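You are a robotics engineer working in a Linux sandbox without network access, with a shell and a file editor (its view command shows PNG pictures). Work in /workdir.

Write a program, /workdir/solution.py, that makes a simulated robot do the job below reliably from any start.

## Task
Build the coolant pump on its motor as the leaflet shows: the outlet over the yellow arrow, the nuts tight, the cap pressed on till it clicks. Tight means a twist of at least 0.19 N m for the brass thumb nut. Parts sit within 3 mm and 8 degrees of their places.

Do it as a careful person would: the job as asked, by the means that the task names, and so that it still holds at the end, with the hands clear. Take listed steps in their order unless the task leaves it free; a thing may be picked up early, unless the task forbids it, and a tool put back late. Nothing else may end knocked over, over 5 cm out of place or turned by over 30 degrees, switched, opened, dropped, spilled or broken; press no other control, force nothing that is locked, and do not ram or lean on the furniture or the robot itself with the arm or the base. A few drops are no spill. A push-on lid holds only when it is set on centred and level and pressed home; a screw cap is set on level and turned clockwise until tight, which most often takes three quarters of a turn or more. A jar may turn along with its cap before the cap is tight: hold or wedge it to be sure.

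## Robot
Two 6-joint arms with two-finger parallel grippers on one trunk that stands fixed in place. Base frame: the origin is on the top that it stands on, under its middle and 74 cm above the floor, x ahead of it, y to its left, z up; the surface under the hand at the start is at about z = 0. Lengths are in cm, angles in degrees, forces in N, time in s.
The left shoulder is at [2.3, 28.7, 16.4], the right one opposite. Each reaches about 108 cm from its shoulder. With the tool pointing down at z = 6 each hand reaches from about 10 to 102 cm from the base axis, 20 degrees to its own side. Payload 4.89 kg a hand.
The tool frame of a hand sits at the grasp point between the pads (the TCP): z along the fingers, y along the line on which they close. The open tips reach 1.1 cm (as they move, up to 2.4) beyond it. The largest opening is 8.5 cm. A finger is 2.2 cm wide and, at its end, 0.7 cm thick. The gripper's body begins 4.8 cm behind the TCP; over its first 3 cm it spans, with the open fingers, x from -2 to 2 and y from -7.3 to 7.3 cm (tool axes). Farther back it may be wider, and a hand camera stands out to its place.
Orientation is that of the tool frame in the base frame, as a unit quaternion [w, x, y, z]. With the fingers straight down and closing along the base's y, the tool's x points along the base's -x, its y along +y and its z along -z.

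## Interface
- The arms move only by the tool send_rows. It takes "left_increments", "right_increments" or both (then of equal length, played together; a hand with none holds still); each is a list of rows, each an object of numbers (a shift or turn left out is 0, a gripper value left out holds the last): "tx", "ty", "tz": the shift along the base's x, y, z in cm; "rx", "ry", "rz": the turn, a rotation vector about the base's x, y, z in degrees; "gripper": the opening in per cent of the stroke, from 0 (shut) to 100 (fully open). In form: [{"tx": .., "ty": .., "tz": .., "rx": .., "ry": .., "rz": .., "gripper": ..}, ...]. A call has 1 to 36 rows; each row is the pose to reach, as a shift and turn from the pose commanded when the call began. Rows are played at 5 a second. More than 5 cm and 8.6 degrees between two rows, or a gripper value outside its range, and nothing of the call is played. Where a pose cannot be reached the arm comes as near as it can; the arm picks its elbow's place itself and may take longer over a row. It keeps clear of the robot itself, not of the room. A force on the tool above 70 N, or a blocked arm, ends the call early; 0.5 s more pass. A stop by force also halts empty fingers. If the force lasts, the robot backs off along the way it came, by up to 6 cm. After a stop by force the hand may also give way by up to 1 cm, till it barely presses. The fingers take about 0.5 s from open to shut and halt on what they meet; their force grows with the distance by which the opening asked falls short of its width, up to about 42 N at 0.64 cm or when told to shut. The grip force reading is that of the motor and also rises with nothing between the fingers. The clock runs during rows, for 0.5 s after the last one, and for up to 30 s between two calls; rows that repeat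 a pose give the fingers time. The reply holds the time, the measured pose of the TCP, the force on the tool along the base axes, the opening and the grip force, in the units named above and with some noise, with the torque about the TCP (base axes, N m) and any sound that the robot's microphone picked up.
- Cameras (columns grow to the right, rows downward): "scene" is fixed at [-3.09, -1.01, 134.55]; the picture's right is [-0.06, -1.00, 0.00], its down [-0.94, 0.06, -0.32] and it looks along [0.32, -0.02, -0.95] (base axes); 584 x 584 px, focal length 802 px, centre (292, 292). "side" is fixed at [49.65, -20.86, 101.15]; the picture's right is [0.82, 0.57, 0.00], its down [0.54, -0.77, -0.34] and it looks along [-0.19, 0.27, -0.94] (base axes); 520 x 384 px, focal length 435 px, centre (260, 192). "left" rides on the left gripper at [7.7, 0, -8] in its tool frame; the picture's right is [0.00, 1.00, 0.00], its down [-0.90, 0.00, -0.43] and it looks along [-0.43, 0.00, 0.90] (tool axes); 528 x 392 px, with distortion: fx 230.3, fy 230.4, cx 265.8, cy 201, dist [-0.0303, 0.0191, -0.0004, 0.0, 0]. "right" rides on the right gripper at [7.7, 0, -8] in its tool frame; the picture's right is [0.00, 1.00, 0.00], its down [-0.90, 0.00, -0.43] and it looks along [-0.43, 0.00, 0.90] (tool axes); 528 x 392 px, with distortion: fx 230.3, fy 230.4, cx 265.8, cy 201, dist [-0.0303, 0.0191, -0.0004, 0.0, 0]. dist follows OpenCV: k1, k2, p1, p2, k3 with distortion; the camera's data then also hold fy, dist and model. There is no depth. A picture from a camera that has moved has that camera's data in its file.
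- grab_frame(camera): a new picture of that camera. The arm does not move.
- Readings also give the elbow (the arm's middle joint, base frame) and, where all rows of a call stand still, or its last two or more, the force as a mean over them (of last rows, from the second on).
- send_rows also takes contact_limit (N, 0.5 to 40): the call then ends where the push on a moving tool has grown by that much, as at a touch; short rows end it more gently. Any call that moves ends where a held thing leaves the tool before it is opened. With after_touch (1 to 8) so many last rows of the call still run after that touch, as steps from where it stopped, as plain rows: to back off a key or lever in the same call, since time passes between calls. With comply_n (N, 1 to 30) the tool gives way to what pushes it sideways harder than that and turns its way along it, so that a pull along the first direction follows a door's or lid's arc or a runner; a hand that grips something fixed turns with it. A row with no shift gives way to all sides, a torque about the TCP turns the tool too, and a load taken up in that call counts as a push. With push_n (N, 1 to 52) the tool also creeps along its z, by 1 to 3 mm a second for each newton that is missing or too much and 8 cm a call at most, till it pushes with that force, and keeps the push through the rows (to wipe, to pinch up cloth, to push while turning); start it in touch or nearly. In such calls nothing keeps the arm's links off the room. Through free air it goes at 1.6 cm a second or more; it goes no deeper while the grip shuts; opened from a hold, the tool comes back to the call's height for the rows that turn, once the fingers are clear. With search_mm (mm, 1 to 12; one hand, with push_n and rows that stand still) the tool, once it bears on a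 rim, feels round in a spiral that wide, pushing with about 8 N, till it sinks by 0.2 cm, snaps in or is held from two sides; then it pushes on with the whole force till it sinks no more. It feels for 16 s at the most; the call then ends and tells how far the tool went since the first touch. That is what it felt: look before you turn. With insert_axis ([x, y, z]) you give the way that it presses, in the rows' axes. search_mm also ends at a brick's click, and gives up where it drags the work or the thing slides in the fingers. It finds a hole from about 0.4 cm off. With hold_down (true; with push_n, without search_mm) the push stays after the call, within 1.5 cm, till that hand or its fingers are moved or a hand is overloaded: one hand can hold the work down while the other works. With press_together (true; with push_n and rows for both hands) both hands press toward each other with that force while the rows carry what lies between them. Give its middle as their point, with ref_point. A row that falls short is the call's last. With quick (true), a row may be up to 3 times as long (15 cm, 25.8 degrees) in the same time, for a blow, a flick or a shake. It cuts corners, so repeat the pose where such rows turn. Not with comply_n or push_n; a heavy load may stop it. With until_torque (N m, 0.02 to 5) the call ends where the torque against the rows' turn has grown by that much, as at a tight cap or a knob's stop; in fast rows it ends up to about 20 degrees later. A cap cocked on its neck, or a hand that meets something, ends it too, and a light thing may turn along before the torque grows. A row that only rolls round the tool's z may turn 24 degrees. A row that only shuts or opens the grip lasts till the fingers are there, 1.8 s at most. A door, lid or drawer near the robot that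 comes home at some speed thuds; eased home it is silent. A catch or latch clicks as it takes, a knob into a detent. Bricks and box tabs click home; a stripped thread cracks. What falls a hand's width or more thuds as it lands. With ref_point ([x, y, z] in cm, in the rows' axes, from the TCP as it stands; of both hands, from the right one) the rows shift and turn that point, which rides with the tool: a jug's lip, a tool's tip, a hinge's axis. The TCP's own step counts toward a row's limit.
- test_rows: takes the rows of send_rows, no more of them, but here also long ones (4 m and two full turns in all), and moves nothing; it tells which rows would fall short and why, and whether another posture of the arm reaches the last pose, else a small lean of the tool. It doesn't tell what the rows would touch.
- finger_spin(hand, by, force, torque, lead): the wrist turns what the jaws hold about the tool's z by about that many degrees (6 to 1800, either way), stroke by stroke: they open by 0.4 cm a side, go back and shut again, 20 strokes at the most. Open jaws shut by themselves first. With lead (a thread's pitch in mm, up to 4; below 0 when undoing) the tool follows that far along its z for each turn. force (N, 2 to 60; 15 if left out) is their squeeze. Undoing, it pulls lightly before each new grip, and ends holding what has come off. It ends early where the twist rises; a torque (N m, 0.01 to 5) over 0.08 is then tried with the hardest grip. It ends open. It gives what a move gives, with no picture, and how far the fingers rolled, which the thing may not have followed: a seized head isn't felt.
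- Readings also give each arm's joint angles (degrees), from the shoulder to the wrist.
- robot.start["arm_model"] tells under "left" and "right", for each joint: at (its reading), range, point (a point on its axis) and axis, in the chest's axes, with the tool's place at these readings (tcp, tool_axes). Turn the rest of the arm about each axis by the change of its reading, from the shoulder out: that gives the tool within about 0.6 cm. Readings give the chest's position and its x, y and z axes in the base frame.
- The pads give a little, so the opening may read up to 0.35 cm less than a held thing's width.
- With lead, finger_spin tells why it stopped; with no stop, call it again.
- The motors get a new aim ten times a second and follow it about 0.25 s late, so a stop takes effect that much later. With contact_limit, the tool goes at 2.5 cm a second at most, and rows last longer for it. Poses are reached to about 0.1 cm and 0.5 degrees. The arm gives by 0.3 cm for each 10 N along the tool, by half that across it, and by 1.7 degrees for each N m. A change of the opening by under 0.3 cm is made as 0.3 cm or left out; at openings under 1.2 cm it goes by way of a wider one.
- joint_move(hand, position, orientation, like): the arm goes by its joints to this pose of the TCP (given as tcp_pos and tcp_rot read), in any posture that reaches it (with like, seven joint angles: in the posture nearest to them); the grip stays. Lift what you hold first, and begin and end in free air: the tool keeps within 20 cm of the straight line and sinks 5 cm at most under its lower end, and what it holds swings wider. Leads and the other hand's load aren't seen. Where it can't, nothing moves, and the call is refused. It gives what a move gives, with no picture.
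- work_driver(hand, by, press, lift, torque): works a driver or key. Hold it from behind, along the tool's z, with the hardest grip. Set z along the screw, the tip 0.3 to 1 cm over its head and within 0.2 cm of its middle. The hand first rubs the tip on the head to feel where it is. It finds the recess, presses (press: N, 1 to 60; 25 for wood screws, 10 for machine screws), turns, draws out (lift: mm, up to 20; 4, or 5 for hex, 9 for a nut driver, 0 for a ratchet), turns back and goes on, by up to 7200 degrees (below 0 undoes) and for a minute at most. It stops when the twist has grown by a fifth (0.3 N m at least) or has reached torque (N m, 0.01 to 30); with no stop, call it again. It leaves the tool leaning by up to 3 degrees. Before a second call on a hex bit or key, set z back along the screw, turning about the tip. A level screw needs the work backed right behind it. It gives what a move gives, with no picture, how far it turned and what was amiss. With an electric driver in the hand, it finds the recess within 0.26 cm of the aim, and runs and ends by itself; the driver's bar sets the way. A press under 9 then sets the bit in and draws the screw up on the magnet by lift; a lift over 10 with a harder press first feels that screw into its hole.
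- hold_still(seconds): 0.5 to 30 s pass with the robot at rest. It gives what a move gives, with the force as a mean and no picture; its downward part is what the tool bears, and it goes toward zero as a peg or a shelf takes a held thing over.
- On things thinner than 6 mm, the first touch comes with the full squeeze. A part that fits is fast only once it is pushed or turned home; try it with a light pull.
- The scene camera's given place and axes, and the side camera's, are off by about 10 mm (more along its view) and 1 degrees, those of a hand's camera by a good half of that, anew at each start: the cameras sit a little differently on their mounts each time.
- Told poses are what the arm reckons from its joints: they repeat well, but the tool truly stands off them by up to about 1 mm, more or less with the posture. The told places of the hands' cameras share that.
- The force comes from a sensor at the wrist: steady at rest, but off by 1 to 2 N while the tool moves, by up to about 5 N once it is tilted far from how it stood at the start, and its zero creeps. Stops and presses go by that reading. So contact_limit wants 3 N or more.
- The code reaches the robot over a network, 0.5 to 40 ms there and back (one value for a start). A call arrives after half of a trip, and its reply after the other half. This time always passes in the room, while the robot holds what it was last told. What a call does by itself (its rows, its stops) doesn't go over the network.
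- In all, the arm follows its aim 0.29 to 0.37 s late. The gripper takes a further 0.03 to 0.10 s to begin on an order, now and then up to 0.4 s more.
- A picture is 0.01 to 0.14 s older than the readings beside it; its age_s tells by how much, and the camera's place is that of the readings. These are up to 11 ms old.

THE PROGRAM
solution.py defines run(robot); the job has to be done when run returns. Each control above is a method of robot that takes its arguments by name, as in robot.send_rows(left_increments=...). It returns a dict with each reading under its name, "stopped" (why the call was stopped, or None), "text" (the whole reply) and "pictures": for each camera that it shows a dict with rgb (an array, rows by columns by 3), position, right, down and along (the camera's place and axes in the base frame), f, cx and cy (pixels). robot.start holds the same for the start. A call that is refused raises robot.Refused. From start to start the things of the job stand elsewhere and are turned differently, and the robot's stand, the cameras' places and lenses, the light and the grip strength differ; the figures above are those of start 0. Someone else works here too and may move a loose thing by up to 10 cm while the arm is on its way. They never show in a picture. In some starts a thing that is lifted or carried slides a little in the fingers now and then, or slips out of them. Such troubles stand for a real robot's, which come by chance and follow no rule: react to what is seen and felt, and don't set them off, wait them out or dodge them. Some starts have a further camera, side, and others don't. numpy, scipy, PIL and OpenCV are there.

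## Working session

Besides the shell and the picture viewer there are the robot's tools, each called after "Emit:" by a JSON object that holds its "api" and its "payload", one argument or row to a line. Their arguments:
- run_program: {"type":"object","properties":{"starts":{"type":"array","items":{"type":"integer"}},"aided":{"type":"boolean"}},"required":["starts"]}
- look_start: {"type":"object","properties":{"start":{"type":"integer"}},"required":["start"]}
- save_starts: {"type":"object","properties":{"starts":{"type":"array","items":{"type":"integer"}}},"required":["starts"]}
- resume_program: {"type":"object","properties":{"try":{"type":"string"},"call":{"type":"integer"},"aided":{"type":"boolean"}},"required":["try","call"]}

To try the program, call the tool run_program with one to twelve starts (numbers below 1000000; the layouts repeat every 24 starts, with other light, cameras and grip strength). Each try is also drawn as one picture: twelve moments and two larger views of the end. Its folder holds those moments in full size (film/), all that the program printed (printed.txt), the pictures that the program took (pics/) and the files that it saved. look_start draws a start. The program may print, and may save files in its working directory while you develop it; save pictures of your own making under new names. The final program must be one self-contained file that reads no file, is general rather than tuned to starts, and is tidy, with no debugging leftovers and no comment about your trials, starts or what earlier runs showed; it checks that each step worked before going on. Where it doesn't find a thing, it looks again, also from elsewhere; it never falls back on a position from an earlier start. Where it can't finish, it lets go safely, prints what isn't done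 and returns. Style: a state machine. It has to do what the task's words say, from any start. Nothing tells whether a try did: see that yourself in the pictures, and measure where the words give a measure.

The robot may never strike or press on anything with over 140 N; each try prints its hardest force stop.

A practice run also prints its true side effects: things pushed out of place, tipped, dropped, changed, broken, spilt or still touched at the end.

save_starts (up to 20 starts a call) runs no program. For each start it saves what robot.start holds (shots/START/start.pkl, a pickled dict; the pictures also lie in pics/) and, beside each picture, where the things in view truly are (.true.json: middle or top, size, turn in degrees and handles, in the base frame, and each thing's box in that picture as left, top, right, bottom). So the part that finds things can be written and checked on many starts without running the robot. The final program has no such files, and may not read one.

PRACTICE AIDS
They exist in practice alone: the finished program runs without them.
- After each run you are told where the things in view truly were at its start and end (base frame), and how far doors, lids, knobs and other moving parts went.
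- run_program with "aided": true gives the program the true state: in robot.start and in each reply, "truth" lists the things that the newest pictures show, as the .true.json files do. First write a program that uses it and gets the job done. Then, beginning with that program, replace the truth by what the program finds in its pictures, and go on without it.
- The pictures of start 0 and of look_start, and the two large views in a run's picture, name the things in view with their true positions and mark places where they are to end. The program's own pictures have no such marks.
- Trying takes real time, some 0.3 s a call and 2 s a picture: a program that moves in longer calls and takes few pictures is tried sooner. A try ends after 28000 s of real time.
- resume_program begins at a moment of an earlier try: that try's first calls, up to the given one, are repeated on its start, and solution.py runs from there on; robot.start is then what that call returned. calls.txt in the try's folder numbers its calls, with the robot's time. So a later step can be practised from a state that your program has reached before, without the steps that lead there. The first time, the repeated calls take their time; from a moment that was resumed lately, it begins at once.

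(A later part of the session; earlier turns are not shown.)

Emit:
{"api": "run_program", "payload": {
  "starts": [144,145,146,147,148,149,150,151]
}}

```text
start 144: the program ran to its end; ended at 918 s after 664 calls; force stops 0; side effects: none; picture: runs/047_start144/film.png
truly, at the start (base frame, cm): pump motor middle [44.3, -22.5, 8.9], turned -116.0 degrees; white rear casing middle [36.2, -8.8, 2.1], turned -138.0 degrees; ceramic spindle middle [30.8, 26.5, 3.4], turned -68.0 degrees; carbon thrust ring middle [30.6, 21.6, 1.7], turned -68.0 degrees; carbon thrust ring middle [34.5, 23.2, 1.7], turned -68.0 degrees; green impeller middle [27.5, -1.5, 1.5], turned 87.0 degrees; red casing seal middle [34.9, 16.3, 1.6], turned -68.0 degrees; black front casing middle [20.2, -16.2, 2.3], turned -163.0 degrees; brass inlet strainer middle [23.0, 5.8, 1.1], turned -51.0 degrees; brass thumb nut middle [44.5, -6.0, 0.8], turned -74.0 degrees; brass thumb nut middle [31.7, -21.7, 0.8], turned 28.0 degrees; brass thumb nut middle [21.8, -29.4, 0.8], turned -66.0 degrees; orange inlet cap middle [44.9, 0.2, 0.9], turned -149.0 degrees; pump leaflet middle [67.5, 0.9, 13.3], turned -97.0 degrees; pump parts board middle [32.3, 22.8, 1.1], turned -68.0 degrees
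truly, at the end (base frame, cm): pump motor middle [43.9, -22.7, 8.9], turned -122.0 degrees; white rear casing middle [43.1, -23.0, 11.5], turned 163.0 degrees; ceramic spindle middle [43.0, -23.0, 12.7], turned -113.0 degrees; carbon thrust ring middle [43.0, -23.0, 14.4], turned -133.0 degrees; carbon thrust ring middle [43.0, -23.0, 10.9], turned -77.0 degrees; green impeller middle [43.0, -23.0, 12.7], turned -12.0 degrees; red casing seal middle [43.1, -23.0, 13.3], turned -74.0 degrees; black front casing middle [43.7, -24.0, 15.8], turned -122.0 degrees; brass inlet strainer middle [43.1, -22.9, 17.7], turned -85.0 degrees; brass thumb nut middle [46.9, -25.3, 16.8], turned -155.0 degrees; brass thumb nut middle [39.1, -25.0, 16.8], turned 27.0 degrees; brass thumb nut middle [43.3, -18.4, 16.8], turned -50.0 degrees; orange inlet cap middle [43.1, -22.9, 18.2], turned 177.0 degrees; pump leaflet middle [67.5, 0.9, 13.3], turned -97.0 degrees
The pump is built.

start 145: the program ran to its end; ended at 877 s after 602 calls; force stops 0; side effects: none; picture: runs/047_start145/film.png
truly, at the start (base frame, cm): pump motor middle [23.5, 12.5, 8.9], turned -93.0 degrees; white rear casing middle [22.5, 31.5, 2.1], turned 32.0 degrees; ceramic spindle middle [40.9, 38.3, 3.4], turned -87.0 degrees; carbon thrust ring middle [39.1, 33.7, 1.7], turned -87.0 degrees; carbon thrust ring middle [43.3, 33.9, 1.7], turned -87.0 degrees; green impeller middle [20.4, 45.6, 1.5], turned 177.0 degrees; red casing seal middle [41.4, 27.3, 1.6], turned -87.0 degrees; black front casing middle [23.2, -17.9, 2.3], turned 113.0 degrees; brass inlet strainer middle [51.4, 22.5, 1.1], turned 172.0 degrees; brass thumb nut middle [31.7, 20.2, 0.8], turned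 177.0 degrees; brass thumb nut middle [40.8, -20.6, 0.8], turned -53.0 degrees; brass thumb nut middle [24.2, 1.1, 0.8], turned 121.0 degrees; orange inlet cap middle [39.7, 2.0, 0.9], turned 56.0 degrees; pump parts board middle [41.1, 34.3, 1.1], turned -87.0 degrees; pump leaflet middle [69.6, 7.0, 13.3], turned -94.0 degrees
truly, at the end (base frame, cm): pump motor middle [23.3, 12.3, 8.9], turned -93.0 degrees; white rear casing middle [22.7, 11.7, 11.5], turned -28.0 degrees; ceramic spindle middle [22.7, 11.7, 12.7], turned -90.0 degrees; carbon thrust ring middle [22.7, 11.6, 14.4], turned -44.0 degrees; carbon thrust ring middle [22.6, 11.6, 10.9], turned -49.0 degrees; green impeller middle [22.6, 11.6, 12.7], turned -154.0 degrees; red casing seal middle [22.7, 11.7, 13.3], turned -45.0 degrees; black front casing middle [23.8, 11.0, 15.8], turned -93.0 degrees; brass inlet strainer middle [22.7, 11.7, 17.7], turned -148.0 degrees; brass thumb nut middle [20.7, 15.7, 16.8], turned 177.0 degrees; brass thumb nut middle [27.3, 11.5, 16.8], turned -50.0 degrees; brass thumb nut middle [20.3, 7.9, 16.8], turned 125.0 degrees; orange inlet cap middle [22.7, 11.7, 18.2], turned 99.0 degrees; pump parts board middle [41.1, 34.3, 1.1], turned -87.0 degrees
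The pump is built.

start 146: the program ran to its end; ended at 853 s after 609 calls; force stops 0; side effects: none; picture: runs/047_start146/film.png
truly, at the start (base frame, cm): pump motor middle [18.7, 8.9, 8.9], turned -19.0 degrees; white rear casing middle [23.1, 39.5, 2.1], turned 3.0 degrees; ceramic spindle middle [33.0, 30.5, 3.4], turned -91.0 degrees; carbon thrust ring middle [30.9, 26.0, 1.7], turned -91.0 degrees; carbon thrust ring middle [35.1, 26.0, 1.7], turned -91.0 degrees; green impeller middle [23.2, 29.4, 1.5], turned -63.0 degrees; red casing seal middle [32.9, 19.5, 1.6], turned -91.0 degrees; black front casing middle [37.6, -14.3, 2.3], turned 79.0 degrees; brass inlet strainer middle [45.5, 23.6, 1.1], turned -72.0 degrees; brass thumb nut middle [45.6, -29.9, 0.8], turned 76.0 degrees; brass thumb nut middle [14.3, -16.2, 0.8], turned 161.0 degrees; brass thumb nut middle [32.2, 4.4, 0.8], turned -179.0 degrees; orange inlet cap middle [19.9, -23.8, 0.9], turned -117.0 degrees; pump leaflet middle [61.6, 6.4, 13.3], turned -87.0 degrees; pump parts board middle [32.9, 26.5, 1.1], turned -91.0 degrees
truly, at the end (base frame, cm): pump motor middle [18.8, 9.0, 8.9], turned -20.0 degrees; white rear casing middle [19.2, 8.4, 11.5], turned 14.0 degrees; carbon thrust ring middle [19.2, 8.5, 14.4], turned -94.0 degrees; carbon thrust ring middle [19.2, 8.5, 10.9], turned -160.0 degrees; green impeller middle [19.2, 8.4, 12.7], turned -65.0 degrees; red casing seal middle [19.2, 8.4, 13.3], turned -80.0 degrees; black front casing middle [20.1, 9.2, 15.8], turned -20.0 degrees; brass inlet strainer middle [19.2, 8.3, 17.7], turned -63.0 degrees; brass thumb nut middle [20.7, 12.6, 16.8], turned 94.0 degrees; brass thumb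 nut middle [22.1, 4.9, 16.8], turned 167.0 degrees; brass thumb nut middle [14.7, 7.5, 16.8], turned -169.0 degrees; orange inlet cap middle [19.2, 8.4, 18.2], turned -1.0 degrees; pump parts board middle [32.9, 26.5, 1.1], turned -91.0 degrees
The pump is built.

start 147: the program ran to its end; ended at 1312 s after 972 calls; force stops 0; side effects: none; picture: runs/047_start147/film.png
truly, at the start (base frame, cm): pump motor middle [29.1, 15.6, 8.9], turned 78.0 degrees; white rear casing middle [8.4, 28.3, 2.1], turned 88.0 degrees; ceramic spindle middle [36.1, 43.1, 3.4], turned -87.0 degrees; carbon thrust ring middle [34.3, 38.5, 1.7], turned -87.0 degrees; carbon thrust ring middle [38.5, 38.7, 1.7], turned -87.0 degrees; green impeller middle [27.6, 43.7, 1.5], turned -109.0 degrees; red casing seal middle [36.6, 32.1, 1.6], turned -87.0 degrees; black front casing middle [9.5, -13.3, 2.3], turned -166.0 degrees; brass inlet strainer middle [41.4, 18.9, 1.1], turned 56.0 degrees; brass thumb nut middle [29.4, 4.9, 0.8], turned 108.0 degrees; brass thumb nut middle [48.7, 3.7, 0.8], turned 47.0 degrees; brass thumb nut middle [47.0, -13.5, 0.8], turned -51.0 degrees; orange inlet cap middle [33.9, -21.7, 0.9], turned -162.0 degrees; pump leaflet middle [63.2, 4.6, 13.3], turned -93.0 degrees; pump parts board middle [36.3, 39.1, 1.1], turned -87.0 degrees
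truly, at the end (base frame, cm): pump motor middle [29.0, 15.6, 8.9], turned 76.0 degrees; white rear casing middle [29.7, 16.1, 11.5], turned 73.0 degrees; green impeller middle [29.7, 16.1, 12.7], turned -170.0 degrees; red casing seal middle [29.7, 16.1, 13.3], turned -117.0 degrees; black front casing middle [28.7, 17.0, 15.8], turned 76.0 degrees; brass inlet strainer middle [29.7, 16.1, 17.7], turned 59.0 degrees; brass thumb nut middle [32.7, 19.3, 16.8], turned 112.0 degrees; brass thumb nut middle [30.8, 11.8, 16.8], turned 31.0 degrees; brass thumb nut middle [25.2, 17.2, 16.8], turned -72.0 degrees; orange inlet cap middle [29.7, 16.1, 18.2], turned 155.0 degrees; pump parts board middle [36.3, 39.1, 1.1], turned -87.0 degrees; pump leaflet middle [63.2, 4.6, 13.3], turned -93.0 degrees
Setback: stopped in row 7 (right hand): the held thing left the tool; the commanded pose is now the measured one.
Setback: stopped in row 12 (right hand): the held thing left the tool; the commanded pose is now the measured one.
Setback: the front casing does not go in.
Setback: the front casing met something over the pump.
Setback: the front casing met something over the pump.
The pump is built.

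start 148: the program ran to its end; ended at 1014 s after 685 calls; force stops 0; side effects: none; picture: runs/047_start148/film.png
truly, at the start (base frame, cm): pump motor middle [34.3, -21.8, 8.9], turned 12.0 degrees; white rear casing middle [22.5, -9.2, 2.1], turned 67.0 degrees; ceramic spindle middle [14.1, 13.2, 3.4], turned -29.0 degrees; carbon thrust ring middle [17.0, 9.3, 1.7], turned -29.0 degrees; carbon thrust ring middle [19.1, 13.0, 1.7], turned -29.0 degrees; green impeller middle [-5.1, 11.3, 1.5], turned -2.0 degrees; red casing seal middle [23.7, 7.9, 1.6], turned -29.0 degrees; black front casing middle [13.8, -29.3, 2.3], turned 56.0 degrees; brass inlet strainer middle [30.0, -1.7, 1.1], turned -178.0 degrees; brass thumb nut middle [49.8, -42.7, 0.8], turned 159.0 degrees; brass thumb nut middle [8.9, -10.5, 0.8], turned -47.0 degrees; brass thumb nut middle [45.3, -12.9, 0.8], turned 64.0 degrees; orange inlet cap middle [59.2, -35.4, 0.9], turned -56.0 degrees; pump leaflet middle [55.3, 2.1, 13.3], turned -42.0 degrees
truly, at the end (base frame, cm): pump motor middle [34.8, -21.9, 8.9], turned 11.0 degrees; white rear casing middle [35.5, -22.3, 11.5], turned 2.0 degrees; ceramic spindle middle [35.4, -22.3, 12.7], turned -141.0 degrees; carbon thrust ring middle [35.4, -22.3, 14.4], turned -126.0 degrees; carbon thrust ring middle [35.4, -22.4, 10.9], turned -79.0 degrees; green impeller middle [35.4, -22.4, 12.7], turned -82.0 degrees; red casing seal middle [35.5, -22.4, 13.3], turned -63.0 degrees; black front casing middle [35.8, -21.1, 15.8], turned 11.0 degrees; brass inlet strainer middle [35.4, -22.3, 17.7], turned 132.0 degrees; brass thumb nut middle [39.7, -23.8, 16.8], turned 179.0 degrees; brass thumb nut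 middle [34.6, -17.8, 16.8], turned -94.0 degrees; brass thumb nut middle [32.0, -25.2, 16.8], turned 47.0 degrees; orange inlet cap middle [35.4, -22.3, 18.2], turned -136.0 degrees; pump leaflet middle [55.3, 2.1, 13.3], turned -42.0 degrees
Setback: stopped in row 4 (right hand): the held thing left the tool; the commanded pose is now the measured one.
The pump is built.

start 149: the program ran to its end; ended at 910 s after 608 calls; force stops 0; side effects: none; picture: runs/047_start149/film.png
truly, at the start (base frame, cm): pump motor middle [18.6, -0.3, 8.9], turned 49.0 degrees; white rear casing middle [42.9, -13.4, 2.1], turned 122.0 degrees; ceramic spindle middle [33.0, 19.4, 3.4], turned -82.0 degrees; carbon thrust ring middle [31.7, 14.7, 1.7], turned -82.0 degrees; carbon thrust ring middle [35.8, 15.2, 1.7], turned -82.0 degrees; green impeller middle [43.9, 38.0, 1.5], turned -178.0 degrees; red casing seal middle [34.5, 8.5, 1.6], turned -82.0 degrees; black front casing middle [16.6, -17.2, 2.3], turned 91.0 degrees; brass inlet strainer middle [52.8, 25.4, 1.1], turned -39.0 degrees; brass thumb nut middle [34.9, -4.6, 0.8], turned -79.0 degrees; brass thumb nut middle [28.6, -39.2, 0.8], turned 4.0 degrees; brass thumb nut middle [41.8, 0.8, 0.8], turned -174.0 degrees; orange inlet cap middle [43.2, -24.2, 0.9], turned -29.0 degrees; pump leaflet middle [62.7, -2.8, 13.3], turned -92.0 degrees; pump parts board middle [33.6, 15.4, 1.1], turned -82.0 degrees
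truly, at the end (base frame, cm): pump motor middle [18.6, -0.4, 8.9], turned 47.0 degrees; white rear casing middle [19.4, -0.4, 11.5], turned 123.0 degrees; ceramic spindle middle [19.5, -0.4, 12.7], turned -88.0 degrees; carbon thrust ring middle [19.5, -0.4, 14.4], turned -130.0 degrees; carbon thrust ring middle [19.5, -0.4, 10.9], turned -91.0 degrees; green impeller middle [19.5, -0.4, 12.7], turned 122.0 degrees; red casing seal middle [19.4, -0.4, 13.3], turned -72.0 degrees; black front casing middle [19.0, 0.9, 15.8], turned 47.0 degrees; brass inlet strainer middle [19.4, -0.3, 17.7], turned 9.0 degrees; brass thumb nut middle [23.7, 1.0, 16.8], turned -104.0 degrees; brass thumb nut middle [18.4, -4.7, 16.8], turned -1.0 degrees; brass thumb nut middle [16.1, 2.7, 16.8], turned 164.0 degrees; orange inlet cap middle [19.4, -0.3, 18.2], turned 19.0 degrees; pump parts board middle [33.6, 15.4, 1.1], turned -82.0 degrees
The pump is built.

start 150: the program ran to its end; ended at 975 s after 674 calls; force stops 0; side effects: none; picture: runs/047_start150/film.png
truly, at the start (base frame, cm): pump motor middle [21.4, -7.9, 8.9], turned 85.0 degrees; white rear casing middle [39.2, 45.4, 2.1], turned 36.0 degrees; ceramic spindle middle [22.3, 29.8, 3.4], turned -90.0 degrees; carbon thrust ring middle [20.3, 25.3, 1.7], turned -90.0 degrees; carbon thrust ring middle [24.5, 25.3, 1.7], turned -90.0 degrees; green impeller middle [51.3, 23.3, 1.5], turned 171.0 degrees; red casing seal middle [22.3, 18.8, 1.6], turned -90.0 degrees; black front casing middle [15.0, -22.9, 2.3], turned 18.0 degrees; brass inlet strainer middle [7.3, 4.9, 1.1], turned 50.0 degrees; brass thumb nut middle [33.5, -12.2, 0.8], turned 131.0 degrees; brass thumb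 nut middle [30.0, -37.1, 0.8], turned 41.0 degrees; brass thumb nut middle [35.0, -3.8, 0.8], turned -3.0 degrees; orange inlet cap middle [27.3, -23.5, 0.9], turned -40.0 degrees; pump leaflet middle [62.5, -5.6, 13.3], turned -88.0 degrees
truly, at the end (base frame, cm): pump motor middle [21.4, -7.8, 8.9], turned 83.0 degrees; white rear casing middle [21.9, -7.3, 11.5], turned 14.0 degrees; ceramic spindle middle [21.9, -7.2, 12.7], turned 139.0 degrees; green impeller middle [21.9, -7.2, 12.7], turned 60.0 degrees; red casing seal middle [22.0, -7.3, 13.3], turned -111.0 degrees; black front casing middle [20.9, -6.6, 15.8], turned 83.0 degrees; brass thumb nut middle [23.8, -11.4, 16.8], turned 112.0 degrees; brass thumb nut middle [17.5, -6.8, 16.8], turned -4.0 degrees; brass thumb nut middle [24.7, -3.7, 16.8], turned -25.0 degrees; orange inlet cap middle [22.0, -7.3, 18.2], turned -48.0 degrees
Setback: the impeller is not between the fingers.
Setback: stopped in row 4 (left hand): the held thing left the tool; the commanded pose is now the measured one.
The pump is built.

start 151: the program ran to its end; ended at 921 s after 672 calls; force stops 0; side effects: none; picture: runs/047_start151/film.png
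truly, at the start (base frame, cm): pump motor middle [20.3, -10.1, 8.9], turned 170.0 degrees; white rear casing middle [6.7, -14.2, 2.1], turned 137.0 degrees; ceramic spindle middle [7.2, 11.5, 3.4], turned -50.0 degrees; carbon thrust ring middle [8.6, 6.8, 1.7], turned -50.0 degrees; carbon thrust ring middle [11.8, 9.5, 1.7], turned -50.0 degrees; green impeller middle [9.8, 25.9, 1.5], turned -3.0 degrees; red casing seal middle [14.3, 3.1, 1.6], turned -50.0 degrees; black front casing middle [14.5, -28.9, 2.3], turned 114.0 degrees; brass inlet strainer middle [28.8, 16.9, 1.1], turned -36.0 degrees; brass thumb nut middle [56.3, -22.6, 0.8], turned 91.0 degrees; brass thumb nut middle [33.5, -20.0, 0.8], turned 2.0 degrees; brass thumb nut middle [28.8, -2.0, 0.8], turned -5.0 degrees; orange inlet cap middle [34.1, -6.7, 0.9], turned -15.0 degrees; pump leaflet middle [55.3, 0.7, 13.3], turned -47.0 degrees
truly, at the end (base frame, cm): pump motor middle [20.4, -10.3, 8.9], turned 165.0 degrees; white rear casing middle [19.9, -9.8, 11.5], turned 121.0 degrees; ceramic spindle middle [19.9, -9.8, 12.7], turned -126.0 degrees; carbon thrust ring middle [19.8, -9.8, 14.4], turned -1.0 degrees; carbon thrust ring middle [19.9, -9.8, 10.9], turned -95.0 degrees; green impeller middle [19.8, -9.8, 12.7], turned -91.0 degrees; red casing seal middle [19.9, -9.7, 13.3], turned -29.0 degrees; black front casing middle [19.1, -10.7, 15.8], turned 165.0 degrees; brass inlet strainer middle [20.0, -9.7, 17.7], turned -112.0 degrees; brass thumb nut middle [18.8, -14.1, 16.8], turned 70.0 degrees; brass thumb nut middle [16.7, -6.5, 16.8], turned 25.0 degrees; brass thumb nut middle [24.3, -8.5, 16.8], turned -13.0 degrees; orange inlet cap middle [20.0, -9.7, 18.2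], turned 59.0 degrees; pump parts board middle [9.8, 8.4, 1.1], turned -50.0 degrees; pump leaflet middle [55.3, 0.7, 13.3], turned -47.0 degrees
Setback: the rear casing is not between the fingers.
The pump is built.
```

View /workdir/runs/047_start147/film.png

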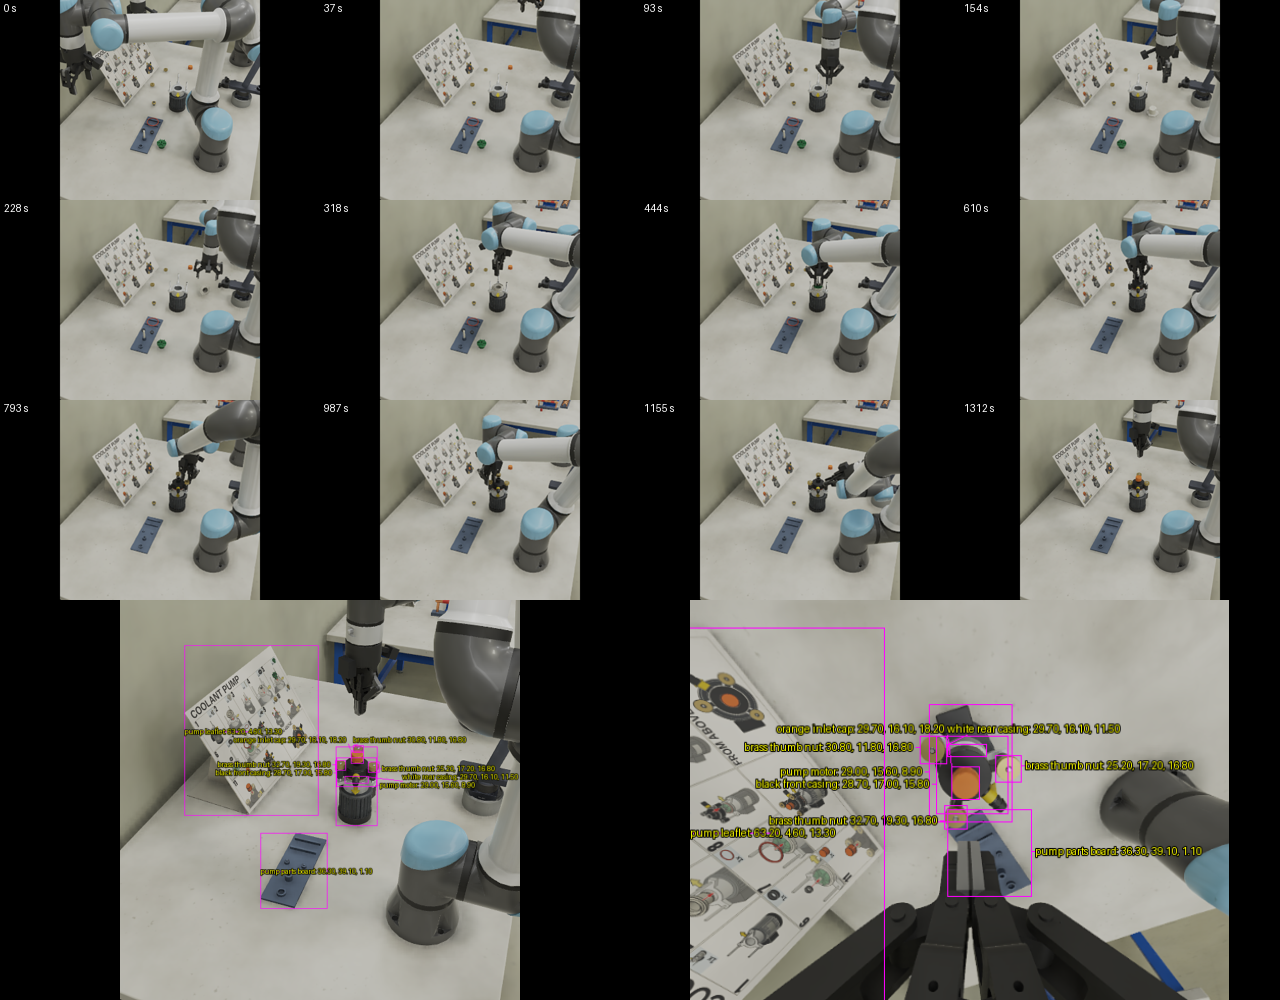

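View /workdir/runs/047_start150/film.png

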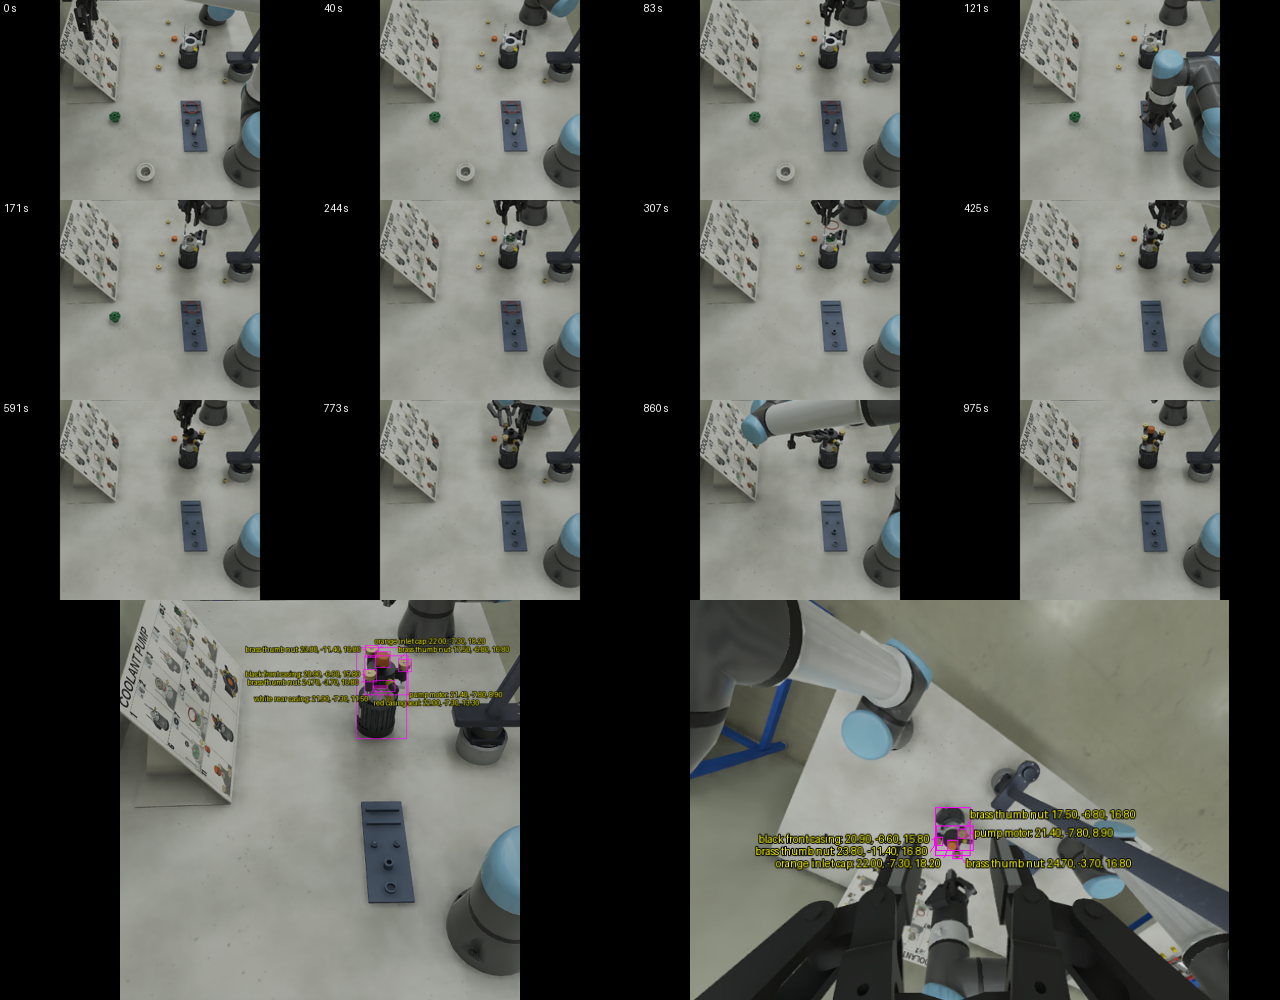

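```bash
cd /workdir; ls runs/047_start147; ls runs/047_start147/pics | wc -l; head -c 1500 runs/047_start147/calls.txt; echo; ls runs/047_start147/pics | head -20
```

```text
calls.txt
film
film.png
pics
printed.txt
solution.py
358
1 0.8 s send_rows
2 2.0 s send_rows
3 2.0 s test_rows
4 7.2 s send_rows
5 7.3 s test_rows
6 10.9 s send_rows
7 10.9 s grab_frame
8 12.1 s send_rows
9 12.1 s test_rows
10 13.1 s send_rows
11 13.1 s grab_frame
12 14.3 s send_rows
13 14.4 s test_rows
14 15.6 s send_rows
15 15.6 s grab_frame
16 18.0 s send_rows
17 18.0 s test_rows
18 19.0 s send_rows
19 19.0 s grab_frame
20 20.6 s send_rows
21 20.7 s test_rows
22 22.2 s send_rows
23 22.2 s grab_frame
24 22.3 s test_rows
25 25.1 s send_rows
26 25.1 s test_rows
27 28.5 s send_rows
28 28.5 s grab_frame
29 29.7 s send_rows
30 29.8 s test_rows
31 30.8 s send_rows
32 30.8 s grab_frame
33 32.0 s send_rows
34 32.0 s test_rows
35 33.2 s send_rows
36 33.2 s grab_frame
37 35.6 s send_rows
38 35.6 s test_rows
39 36.6 s send_rows
40 36.7 s grab_frame
41 38.3 s send_rows
42 38.3 s test_rows
43 39.7 s send_rows
44 39.7 s grab_frame
45 64.1 s send_rows
46 64.1 s test_rows
47 66.9 s send_rows
48 66.9 s grab_frame
49 68.4 s send_rows
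50 68.5 s test_rows
51 69.5 s send_rows
52 69.5 s grab_frame
53 72.8 s send_rows
54 72.8 s test_rows
55 73.8 s send_rows
56 73.8 s grab_frame
57 75.3 s send_rows
58 75.4 s test_rows
59 76.4 s send_rows
60 76.4 s grab_frame
61 77.9 s send_rows
62 77.9 s test_rows
63 78.9 s send_rows
64 78.9 s grab_frame
65 81.0 s send_rows
66 81.0 s test_rows
67 83.4 s send_rows
68 83.5 s grab_frame
69 84.4 s send_rows
70 87.4 s send_rows
71 87.4 s grab_frame
72 89.1 s send_rows
73 90.5 s send_rows
74 90.5 s grab_frame
75 90.6 s test_r
000_left.json
000_left.png
000_right.json
000_right.png
000_scene.json
000_scene.png
000_side.json
000_side.png
008_left.json
008_left.png
013_left.json
013_left.png
017_left.json
017_left.png
022_left.json
022_left.png
026_left.json
026_left.png
032_right.json
032_right.png
```

```bash
cd /workdir; ls runs/047_start147/pics/*.png | sed 's#.*/##' | tr '\n' ' '; echo; cat runs/047_start147/printed.txt; grep -n "def " solution.py | tr '\n' ' ' | head -c 7000
```

```text
000_left.png 000_right.png 000_scene.png 000_side.png 008_left.png 013_left.png 017_left.png 022_left.png 026_left.png 032_right.png 037_right.png 041_right.png 046_right.png 050_right.png 055_right.png 060_right.png 064_right.png 069_right.png 073_right.png 078_right.png 082_right.png 085_right.png 093_right.png 098_right.png 1002_right.png 1005_right.png 1008_right.png 1017_right.png 1020_right.png 102_right.png 106_right.png 109_right.png 115_right.png 118_right.png 122_right.png 126_right.png 139_right.png 143_right.png 148_right.png 152_right.png 157_right.png 160_right.png 164_right.png 168_right.png 173_right.png 177_right.png 194_right.png 199_right.png 203_right.png 207_right.png 211_right.png 214_right.png 227_right.png 231_right.png 235_right.png 240_right.png 243_right.png 246_right.png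 250_right.png 253_right.png 256_right.png 266_right.png 272_left.png 277_left.png 281_left.png 285_left.png 289_left.png 293_left.png 297_left.png 301_left.png 305_left.png 308_left.png 320_left.png 323_left.png 326_left.png 331_left.png 335_left.png 338_left.png 347_left.png 351_left.png 355_left.png 358_left.png 362_left.png 365_left.png 374_left.png 378_left.png 381_left.png 387_left.png 390_left.png 393_left.png 402_left.png 405_left.png 408_left.png 411_left.png 414_left.png 417_left.png 425_left.png 428_left.png 431_left.png 437_left.png 441_left.png 445_left.png 562_left.png 566_left.png 570_left.png 575_left.png 576_left.png 579_left.png 582_left.png 588_left.png 592_left.png 596_left.png 597_left.png 600_left.png 603_left.png 617_left.png 621_left.png 625_left.png 628_left.png 631_left.png 637_left.png 642_left.png 645_left.png 654_left.png 657_left.png 660_left.png 665_left.png 669_left.png 672_left.png 680_left.png 683_left.png 686_left.png 689_left.png 692_left.png 695_left.png 704_left.png 708_left.png 711_left.png 717_left.png 720_left.png 723_left.png 739_left.png 742_left.png 749_left.png 752_left.png 755_left.png 758_left.png 761_left.png 769_left.png 775_left.png 778_left.png 781_left.png 785_left.png 788_left.png 795_left.png 801_left.png 805_left.png 808_left.png 811_left.png 814_left.png 821_left.png 833_left.png 845_left.png 856_right.png 862_left.png 874_left.png 900_left.png 908_right.png 926_right.png 944_right.png 953_left.png 971_right.png 974_right.png 977_right.png 980_right.png 983_right.png 992_right.png 995_right.png 998_right.png 
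Setback: stopped in row 7 (right hand): the held thing left the tool; the commanded pose is now the measured one.
Setback: stopped in row 12 (right hand): the held thing left the tool; the commanded pose is now the measured one.
Setback: the front casing does not go in.
Setback: the front casing met something over the pump.
Setback: the front casing met something over the pump.
The pump is built.
35:def turn(axis, angle): 39:def spin(vector): 43:def between(start, end): 48:def polar(radius, angle, z=0.): 52:def heading(vector): 56:def at_height(point, z): 60:def pointing(yaw, pitch=0.): 65:def slant(rot): 70:def corners(xs, ys, zs): 74:def drum(centre, radius, low, high): 83:    def __init__(self, points): 90:    def distance(self, points): 97:    def hides(self, points, eye): 115:def finger_reach(width): 120:def hand_balls(width): 138:    def __init__(self, side, base): 141:    def chain(self, joints): 147:        def slope(angle): 164:    def pose(self, joints): 168:    def solve(self, pos, rot): 189:    def balls(self, joints, tool): 203:def padded(radii): 208:def gaps(centres, radii, others, other_radii): 223:    def __init__(self, cell, name, side): 234:    def reading(self, key): 238:    def pose(self): 243:    def joints(self): 247:    def width(self): 251:    def other(self): 254:    def balls(self, joints=None, width=None): 258:    def rows(self, poses): 268:    def send(self, rows, width=None, **options): 293:    def play(self, poses, width=None): 301:    def line(self, pos, rot=None, step=4., width=None, **options): 310:    def rise(self, distance, step=3.): 313:    def settle(self, pos): 322:    def lower(self, z, limit=6.): 326:    def push(self, force): 332:    def set_width(self, width): 335:    def roll_rows(self, angle, lead=0.): 341:    def swing_rows(self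, angle, depth, step=8.): 347:    def roll_to(self, joint): 351:    def sweep(self, path): 363:    def accepts(self, poses): 373:    def travel(self, pos, rot, width=None): 389:    def parked(self): 395:    def park(self): 399:    def reaches(self, pose, margin): 403:    def look(self): 415:    def __init__(self, robot): 422:    def call(self, control, **arguments): 430:    def clearance(self, hand, joints, width=None, ignore=(), other=None): 451:    def routes(self, hand, goal, width): 459:        def needed(joints, margin): 486:    def waypoints(self, hand, start, goal): 516:def picture_axes(picture): 524:    def __init__(self, picture, tcp, rot): 531:def finger_solids(width): 549:    def __init__(self, picture, mount, tcp, width, arms): 562:    def eye(self): 566:    def axes(self): 569:    def project(self, points): 577:    def bearings(self, pixels): 584:    def on_plane(self, pixels, z): 588:    def inside(self, pixels): 591:    def sees(self, points, screens): 603:    def table_logs(self): 610:    def tones(self): 615:    def share(self, colour): 622:    def robot_mask(self): 632:    def paint(self, mask, points): 644:def match_features(views): 660:def triangulate(views, pairs): 674:def calibrate(views): 679:    def residuals(errors, chosen): 697:def most_printed(views, plane, width): 711:def find_leaflet(views, points): 716:    def on_sheet(yaw): 737:def tube(inner, outer, low, high, colour=None, at=(0., 0.)): 741:def slab(outline, low, high, colour=None, yaw=0.): 746:def bar(start, end, half): 757:    def __init__(self, tubes, slabs=(), lone=False, rests=(), contrast=16): 790:    def circle(at, radius, z): 795:    def hides(self, points, eye): 813:    def outline(self, eye): 825:    def swatches(self, eye): 867:def assembly(pieces): 883:    def yaw(self): 887:    def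 tilt(self): 891:    def middle(self): 895:    def waist(self): 899:    def turned(self, yaw): 904:    def lies_like(self, other): 908:    def point(self, local): 911:    def local(self, point): 914:    def hides(self, points, eye): 917:    def hull(self): 920:    def seen_from(self, pos, rot): 924:    def carried(self, pos, rot): 928:    def tool_for(self, pos, rot): 933:def resting(shape, tilt): 946:    def __init__(self, shape, tilt): 969:    def __init__(self, views, low, high, step, screens=()): 980:    def fuse(self, z, make): 986:            def warp(image): 992:    def layer(self, z, colour=None): 994:        def direction(view, warp): 1007:    def scores(self, pattern, z, yaw, window): 1011:        def under(point, colour=None): 1015:        def mean(points, colour): 1024:    def search(self, shape, z=0., count=1, taken=(), tilt=0, turns=(0, 360)): 1051:def trace(thing, view, window, screens): 1085:def fit(things, views, freedom=SLIDING, windows=NARROW, screens=(), mount_freedom=None): 1124:def evidence(thing, views, screens): 1130:def colour_match(thing, view, screens=(), only=None): 1141:def confirm(thing, view, screens=(), **options): 1171:def pump_parts(): 1192:    def __init__(self, cell): 1200:    def things(self, but=None): 1204:    def wanted(self): 1207:    def missing(self): 1210:    def pump_shape(self, stage=FITTED): 1215:    def floor(self, thing, margin=0.): 1220:    def update(self): 1236:    def find(self, plan, shape, z=0., count=1): 1241:    def find_pump(self, plan): 1246:        def merit(score, pump): 1258:    def find_fallen(self, plan, part): 1263:        def merit(score, thing): 1276:    def read(self, views, low, high, mount_freedom=None): 1278:        def plan(*screens): 1305:    def sort_brass(self, parts, plan, views): 1317:    def survey(self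, views): 1325:    def review(self, views, centre): 1327:        def stays(thing): 1337:    def identify(self, part, views): 1347:        def fitted(trial, freedom, weight): 1364:    def dismiss(self, part): 1370:    def place_board_parts(self): 1376:    def measure(self, thing, view, span=0., screens=()): 1397:def corner_drop(rot): 1402:def over_floor(pos, rot, width, floor): 1408:def in_hand(thing, pose): 1416:def repeats(tried, hand, pos, rot): 1431:    def __init__(self, robot): 1439:    def run(self): 1456:    def use(self, hand): 1461:    def rooms(self, hand, poses, width, ignore, other): 1471:    def room(self, hand, poses, width, ignore=()): 1475:    def roll_needed(self, hand, pose): 1478:    def sight_pump(self, screens=(), view=None): 1485:    def views_from(self, poses, width=STROKE): 1493:    def come_over_pump(self, width, yaws=range(0, 360, 30)): 1504:    def refine_camera(self): 1513:    def withdraw(self): 1520:    def release(self, stage): 1527:    def advance(self, part, stage): 1534:    def survey(self): 1556:    def outlooks(self, hand, point, distances): 1566:    def search(self): 1574:    def examine(self): 1586:    def choose(self): 1603:    def grips(self, part): 1614:    def placings(self, hand, part, held): 1624:    def rate_grips(self, part, grips): 1642:    def pick(self): 1652:    def take(self, hand, width, pos, rot): 1693:    def sight_load(self, view): 1702:    def place(self): 1711:        def tool_at(z): 1726:    def insert(self, start, depth): 1745:    def inspect(self, part, freedom): 1750:        def seated(): 1767:    def centre_seal(self, attempt): 1779:    def check(self): 1796:    def fallen_grips(self, part): 1813:    def setting(self, thing, width, pose): 1829:    def free_spots(self, near): 1836:    def set_out(self): 1840:        def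 worth(option): 1855:    def set_down(self): 1861:        def room(pos, rot): 1875:    def put_down(self, pos, rot): 1887:    def nut_grip(self, nut, rot): 1890:    def t
```

```bash
cd /workdir; awk '$2>440 && $2<700' runs/047_start147/calls.txt | awk '{printf "%s:%s:%s ", $1,$2,substr($4,1,4)}'; echo; cat dev/replay.py | head -60
```

```text
358:440.3:send 359:441.1:send 360:441.9:send 361:443.7:send 362:444.7:send 363:446.1:send 364:446.1:grab 365:446.6:test 366:449.1:send 367:449.1:grab 368:450.0:send 369:453.4:send 370:453.4:grab 371:454.7:send 372:456.1:send 373:456.1:grab 374:456.3:test 375:459.1:send 376:459.1:grab 377:460.1:send 378:462.6:send 379:462.7:grab 380:464.3:send 381:465.1:send 382:465.9:send 383:466.9:send 384:467.9:send 385:469.3:send 386:469.4:grab 387:471.9:test 388:475.4:send 389:475.4:grab 390:476.2:send 391:479.0:send 392:479.1:grab 393:479.9:send 394:480.8:send 395:481.5:send 396:482.5:send 397:483.9:send 398:484.0:grab 399:484.4:test 400:489.2:send 401:492.2:send 402:492.2:grab 403:494.3:send 404:495.5:send 405:495.5:grab 406:497.6:send 407:498.3:send 408:499.1:send 409:499.9:send 410:502.3:send 411:503.1:send 412:504.3:send 413:505.1:send 414:507.1:send 415:507.9:send 416:509.0:send 417:509.8:send 418:511.2:send 419:511.9:send 420:512.8:send 421:515.4:send 422:516.2:send 423:517.3:send 424:518.2:send 425:519.4:send 426:520.2:send 427:521.0:send 428:523.8:send 429:524.6:send 430:526.5:send 431:527.3:send 432:528.3:send 433:529.1:send 434:530.5:send 435:531.3:send 436:532.1:send 437:532.9:send 438:536.3:send 439:537.1:send 440:538.5:send 441:539.2:send 442:540.2:send 443:541.0:send 444:542.4:send 445:543.2:send 446:544.0:send 447:544.8:send 448:547.5:send 449:548.3:send 450:549.5:send 451:550.3:send 452:551.3:send 453:552.1:send 454:553.3:send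 455:554.1:send 456:554.9:send 457:555.7:send 458:559.6:send 459:560.4:send 460:561.4:send 461:562.2:send 462:563.8:send 463:564.6:send 464:565.4:send 465:566.2:send 466:568.9:send 467:569.7:send 468:571.0:send 469:571.8:send 470:573.5:send 471:574.3:send 472:575.3:send 473:576.1:send 474:577.5:send 475:578.3:send 476:579.1:send 477:580.3:send 478:581.1:send 479:584.1:send 480:584.9:send 481:586.3:send 482:587.1:send 483:588.5:send 484:589.3:send 485:590.3:send 486:591.1:send 487:592.5:send 488:593.3:send 489:594.1:send 490:594.9:send 491:598.6:send 492:599.4:send 493:600.5:send 494:601.3:send 495:602.9:send 496:603.7:send 497:604.5:send 498:605.3:send 499:608.8:send 500:609.6:send 501:610.6:send 502:611.5:send 503:612.8:send 504:613.6:send 505:614.4:send 506:615.2:send 507:618.0:send 508:618.8:send 509:620.8:send 510:621.6:send 511:622.8:send 512:623.6:send 513:624.7:send 514:625.5:send 515:627.1:send 516:627.2:test 517:629.1:send 518:629.2:grab 519:629.3:test 520:634.1:send 521:637.5:send 522:637.5:grab 523:639.2:send 524:639.3:test 525:641.5:send 526:641.5:grab 527:642.9:send 528:642.9:test 529:644.9:send 530:645.0:grab 531:645.4:grab 532:645.7:test 533:648.7:send 534:648.8:grab 535:650.8:send 536:652.0:send 537:652.0:grab 538:653.3:send 539:654.2:send 540:654.3:test 541:659.5:send 542:661.4:send 543:661.4:grab 544:662.8:send 545:663.0:test 546:666.0:send 547:666.0:grab 548:667.4:send 549:667.4:test 550:670.0:send 551:670.0:grab 552:670.3:grab 553:670.7:test 554:673.3:send 555:673.3:grab 556:674.6:send 557:675.8:send 558:675.8:grab 559:677.1:send 560:678.2:send 561:678.5:test 562:683.7:send 563:686.5:send 564:687.5:send 565:689.1:send 566:690.1:send 567:691.3:send 568:692.9:send 569:693.0:test 570:694.0:send 571:694.0:grab 572:695.5:send 573:695.5:test 574:696.5:send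 575:696.5:grab 576:698.8:send 577:698.9:test 578:699.9:send 579:699.9:grab 
"""Views rebuilt from the pictures that an unaided try left."""
from offline import *
import json
def pic(run,name):
    d=json.load(open(f'/workdir/runs/{run}/pics/{name}.json')); d['rgb']=cv2.imread(f'/workdir/runs/{run}/pics/{name}.png')[:,:,::-1].copy(); return d
def cell_of(run):
    s=int(run.split('start')[1]); st=pickle.load(open(f'/workdir/shots/{s}/start.pkl','rb')); return Job(Fake(st))
def names(run,lo=1,hi=9999):
    return [n for k,n in sorted((int(os.path.basename(f).split('_')[0]),os.path.basename(f)[:-4]) for f in glob.glob(f'/workdir/runs/{run}/pics/*.png')) if lo<=k<=hi]
def rebuilt(job,run,name,width=8.5):
    p=pic(run,name); hand=next(h for h in job.cell.hands if h.name==name.split('_')[1])
    rot=picture_axes(p)@hand.mount.axes.T; tcp=np.array(p['position'])-rot@hand.mount.place
    arms=[hand.balls(hand.arm.solve(tcp,rot),width),hand.other.balls(hand.other.PARKED)]
    centres=np.vstack([arms[0][0][0,:HAND.start],arms[1][0][0],hand.column[0][0],hand.other.column[0][0]])
    radii=np.r_[arms[0][1][:HAND.start],arms[1][1],hand.column[1],hand.other.column[1]]
    return View(p,hand.mount,tcp,width,(centres,radii))
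```

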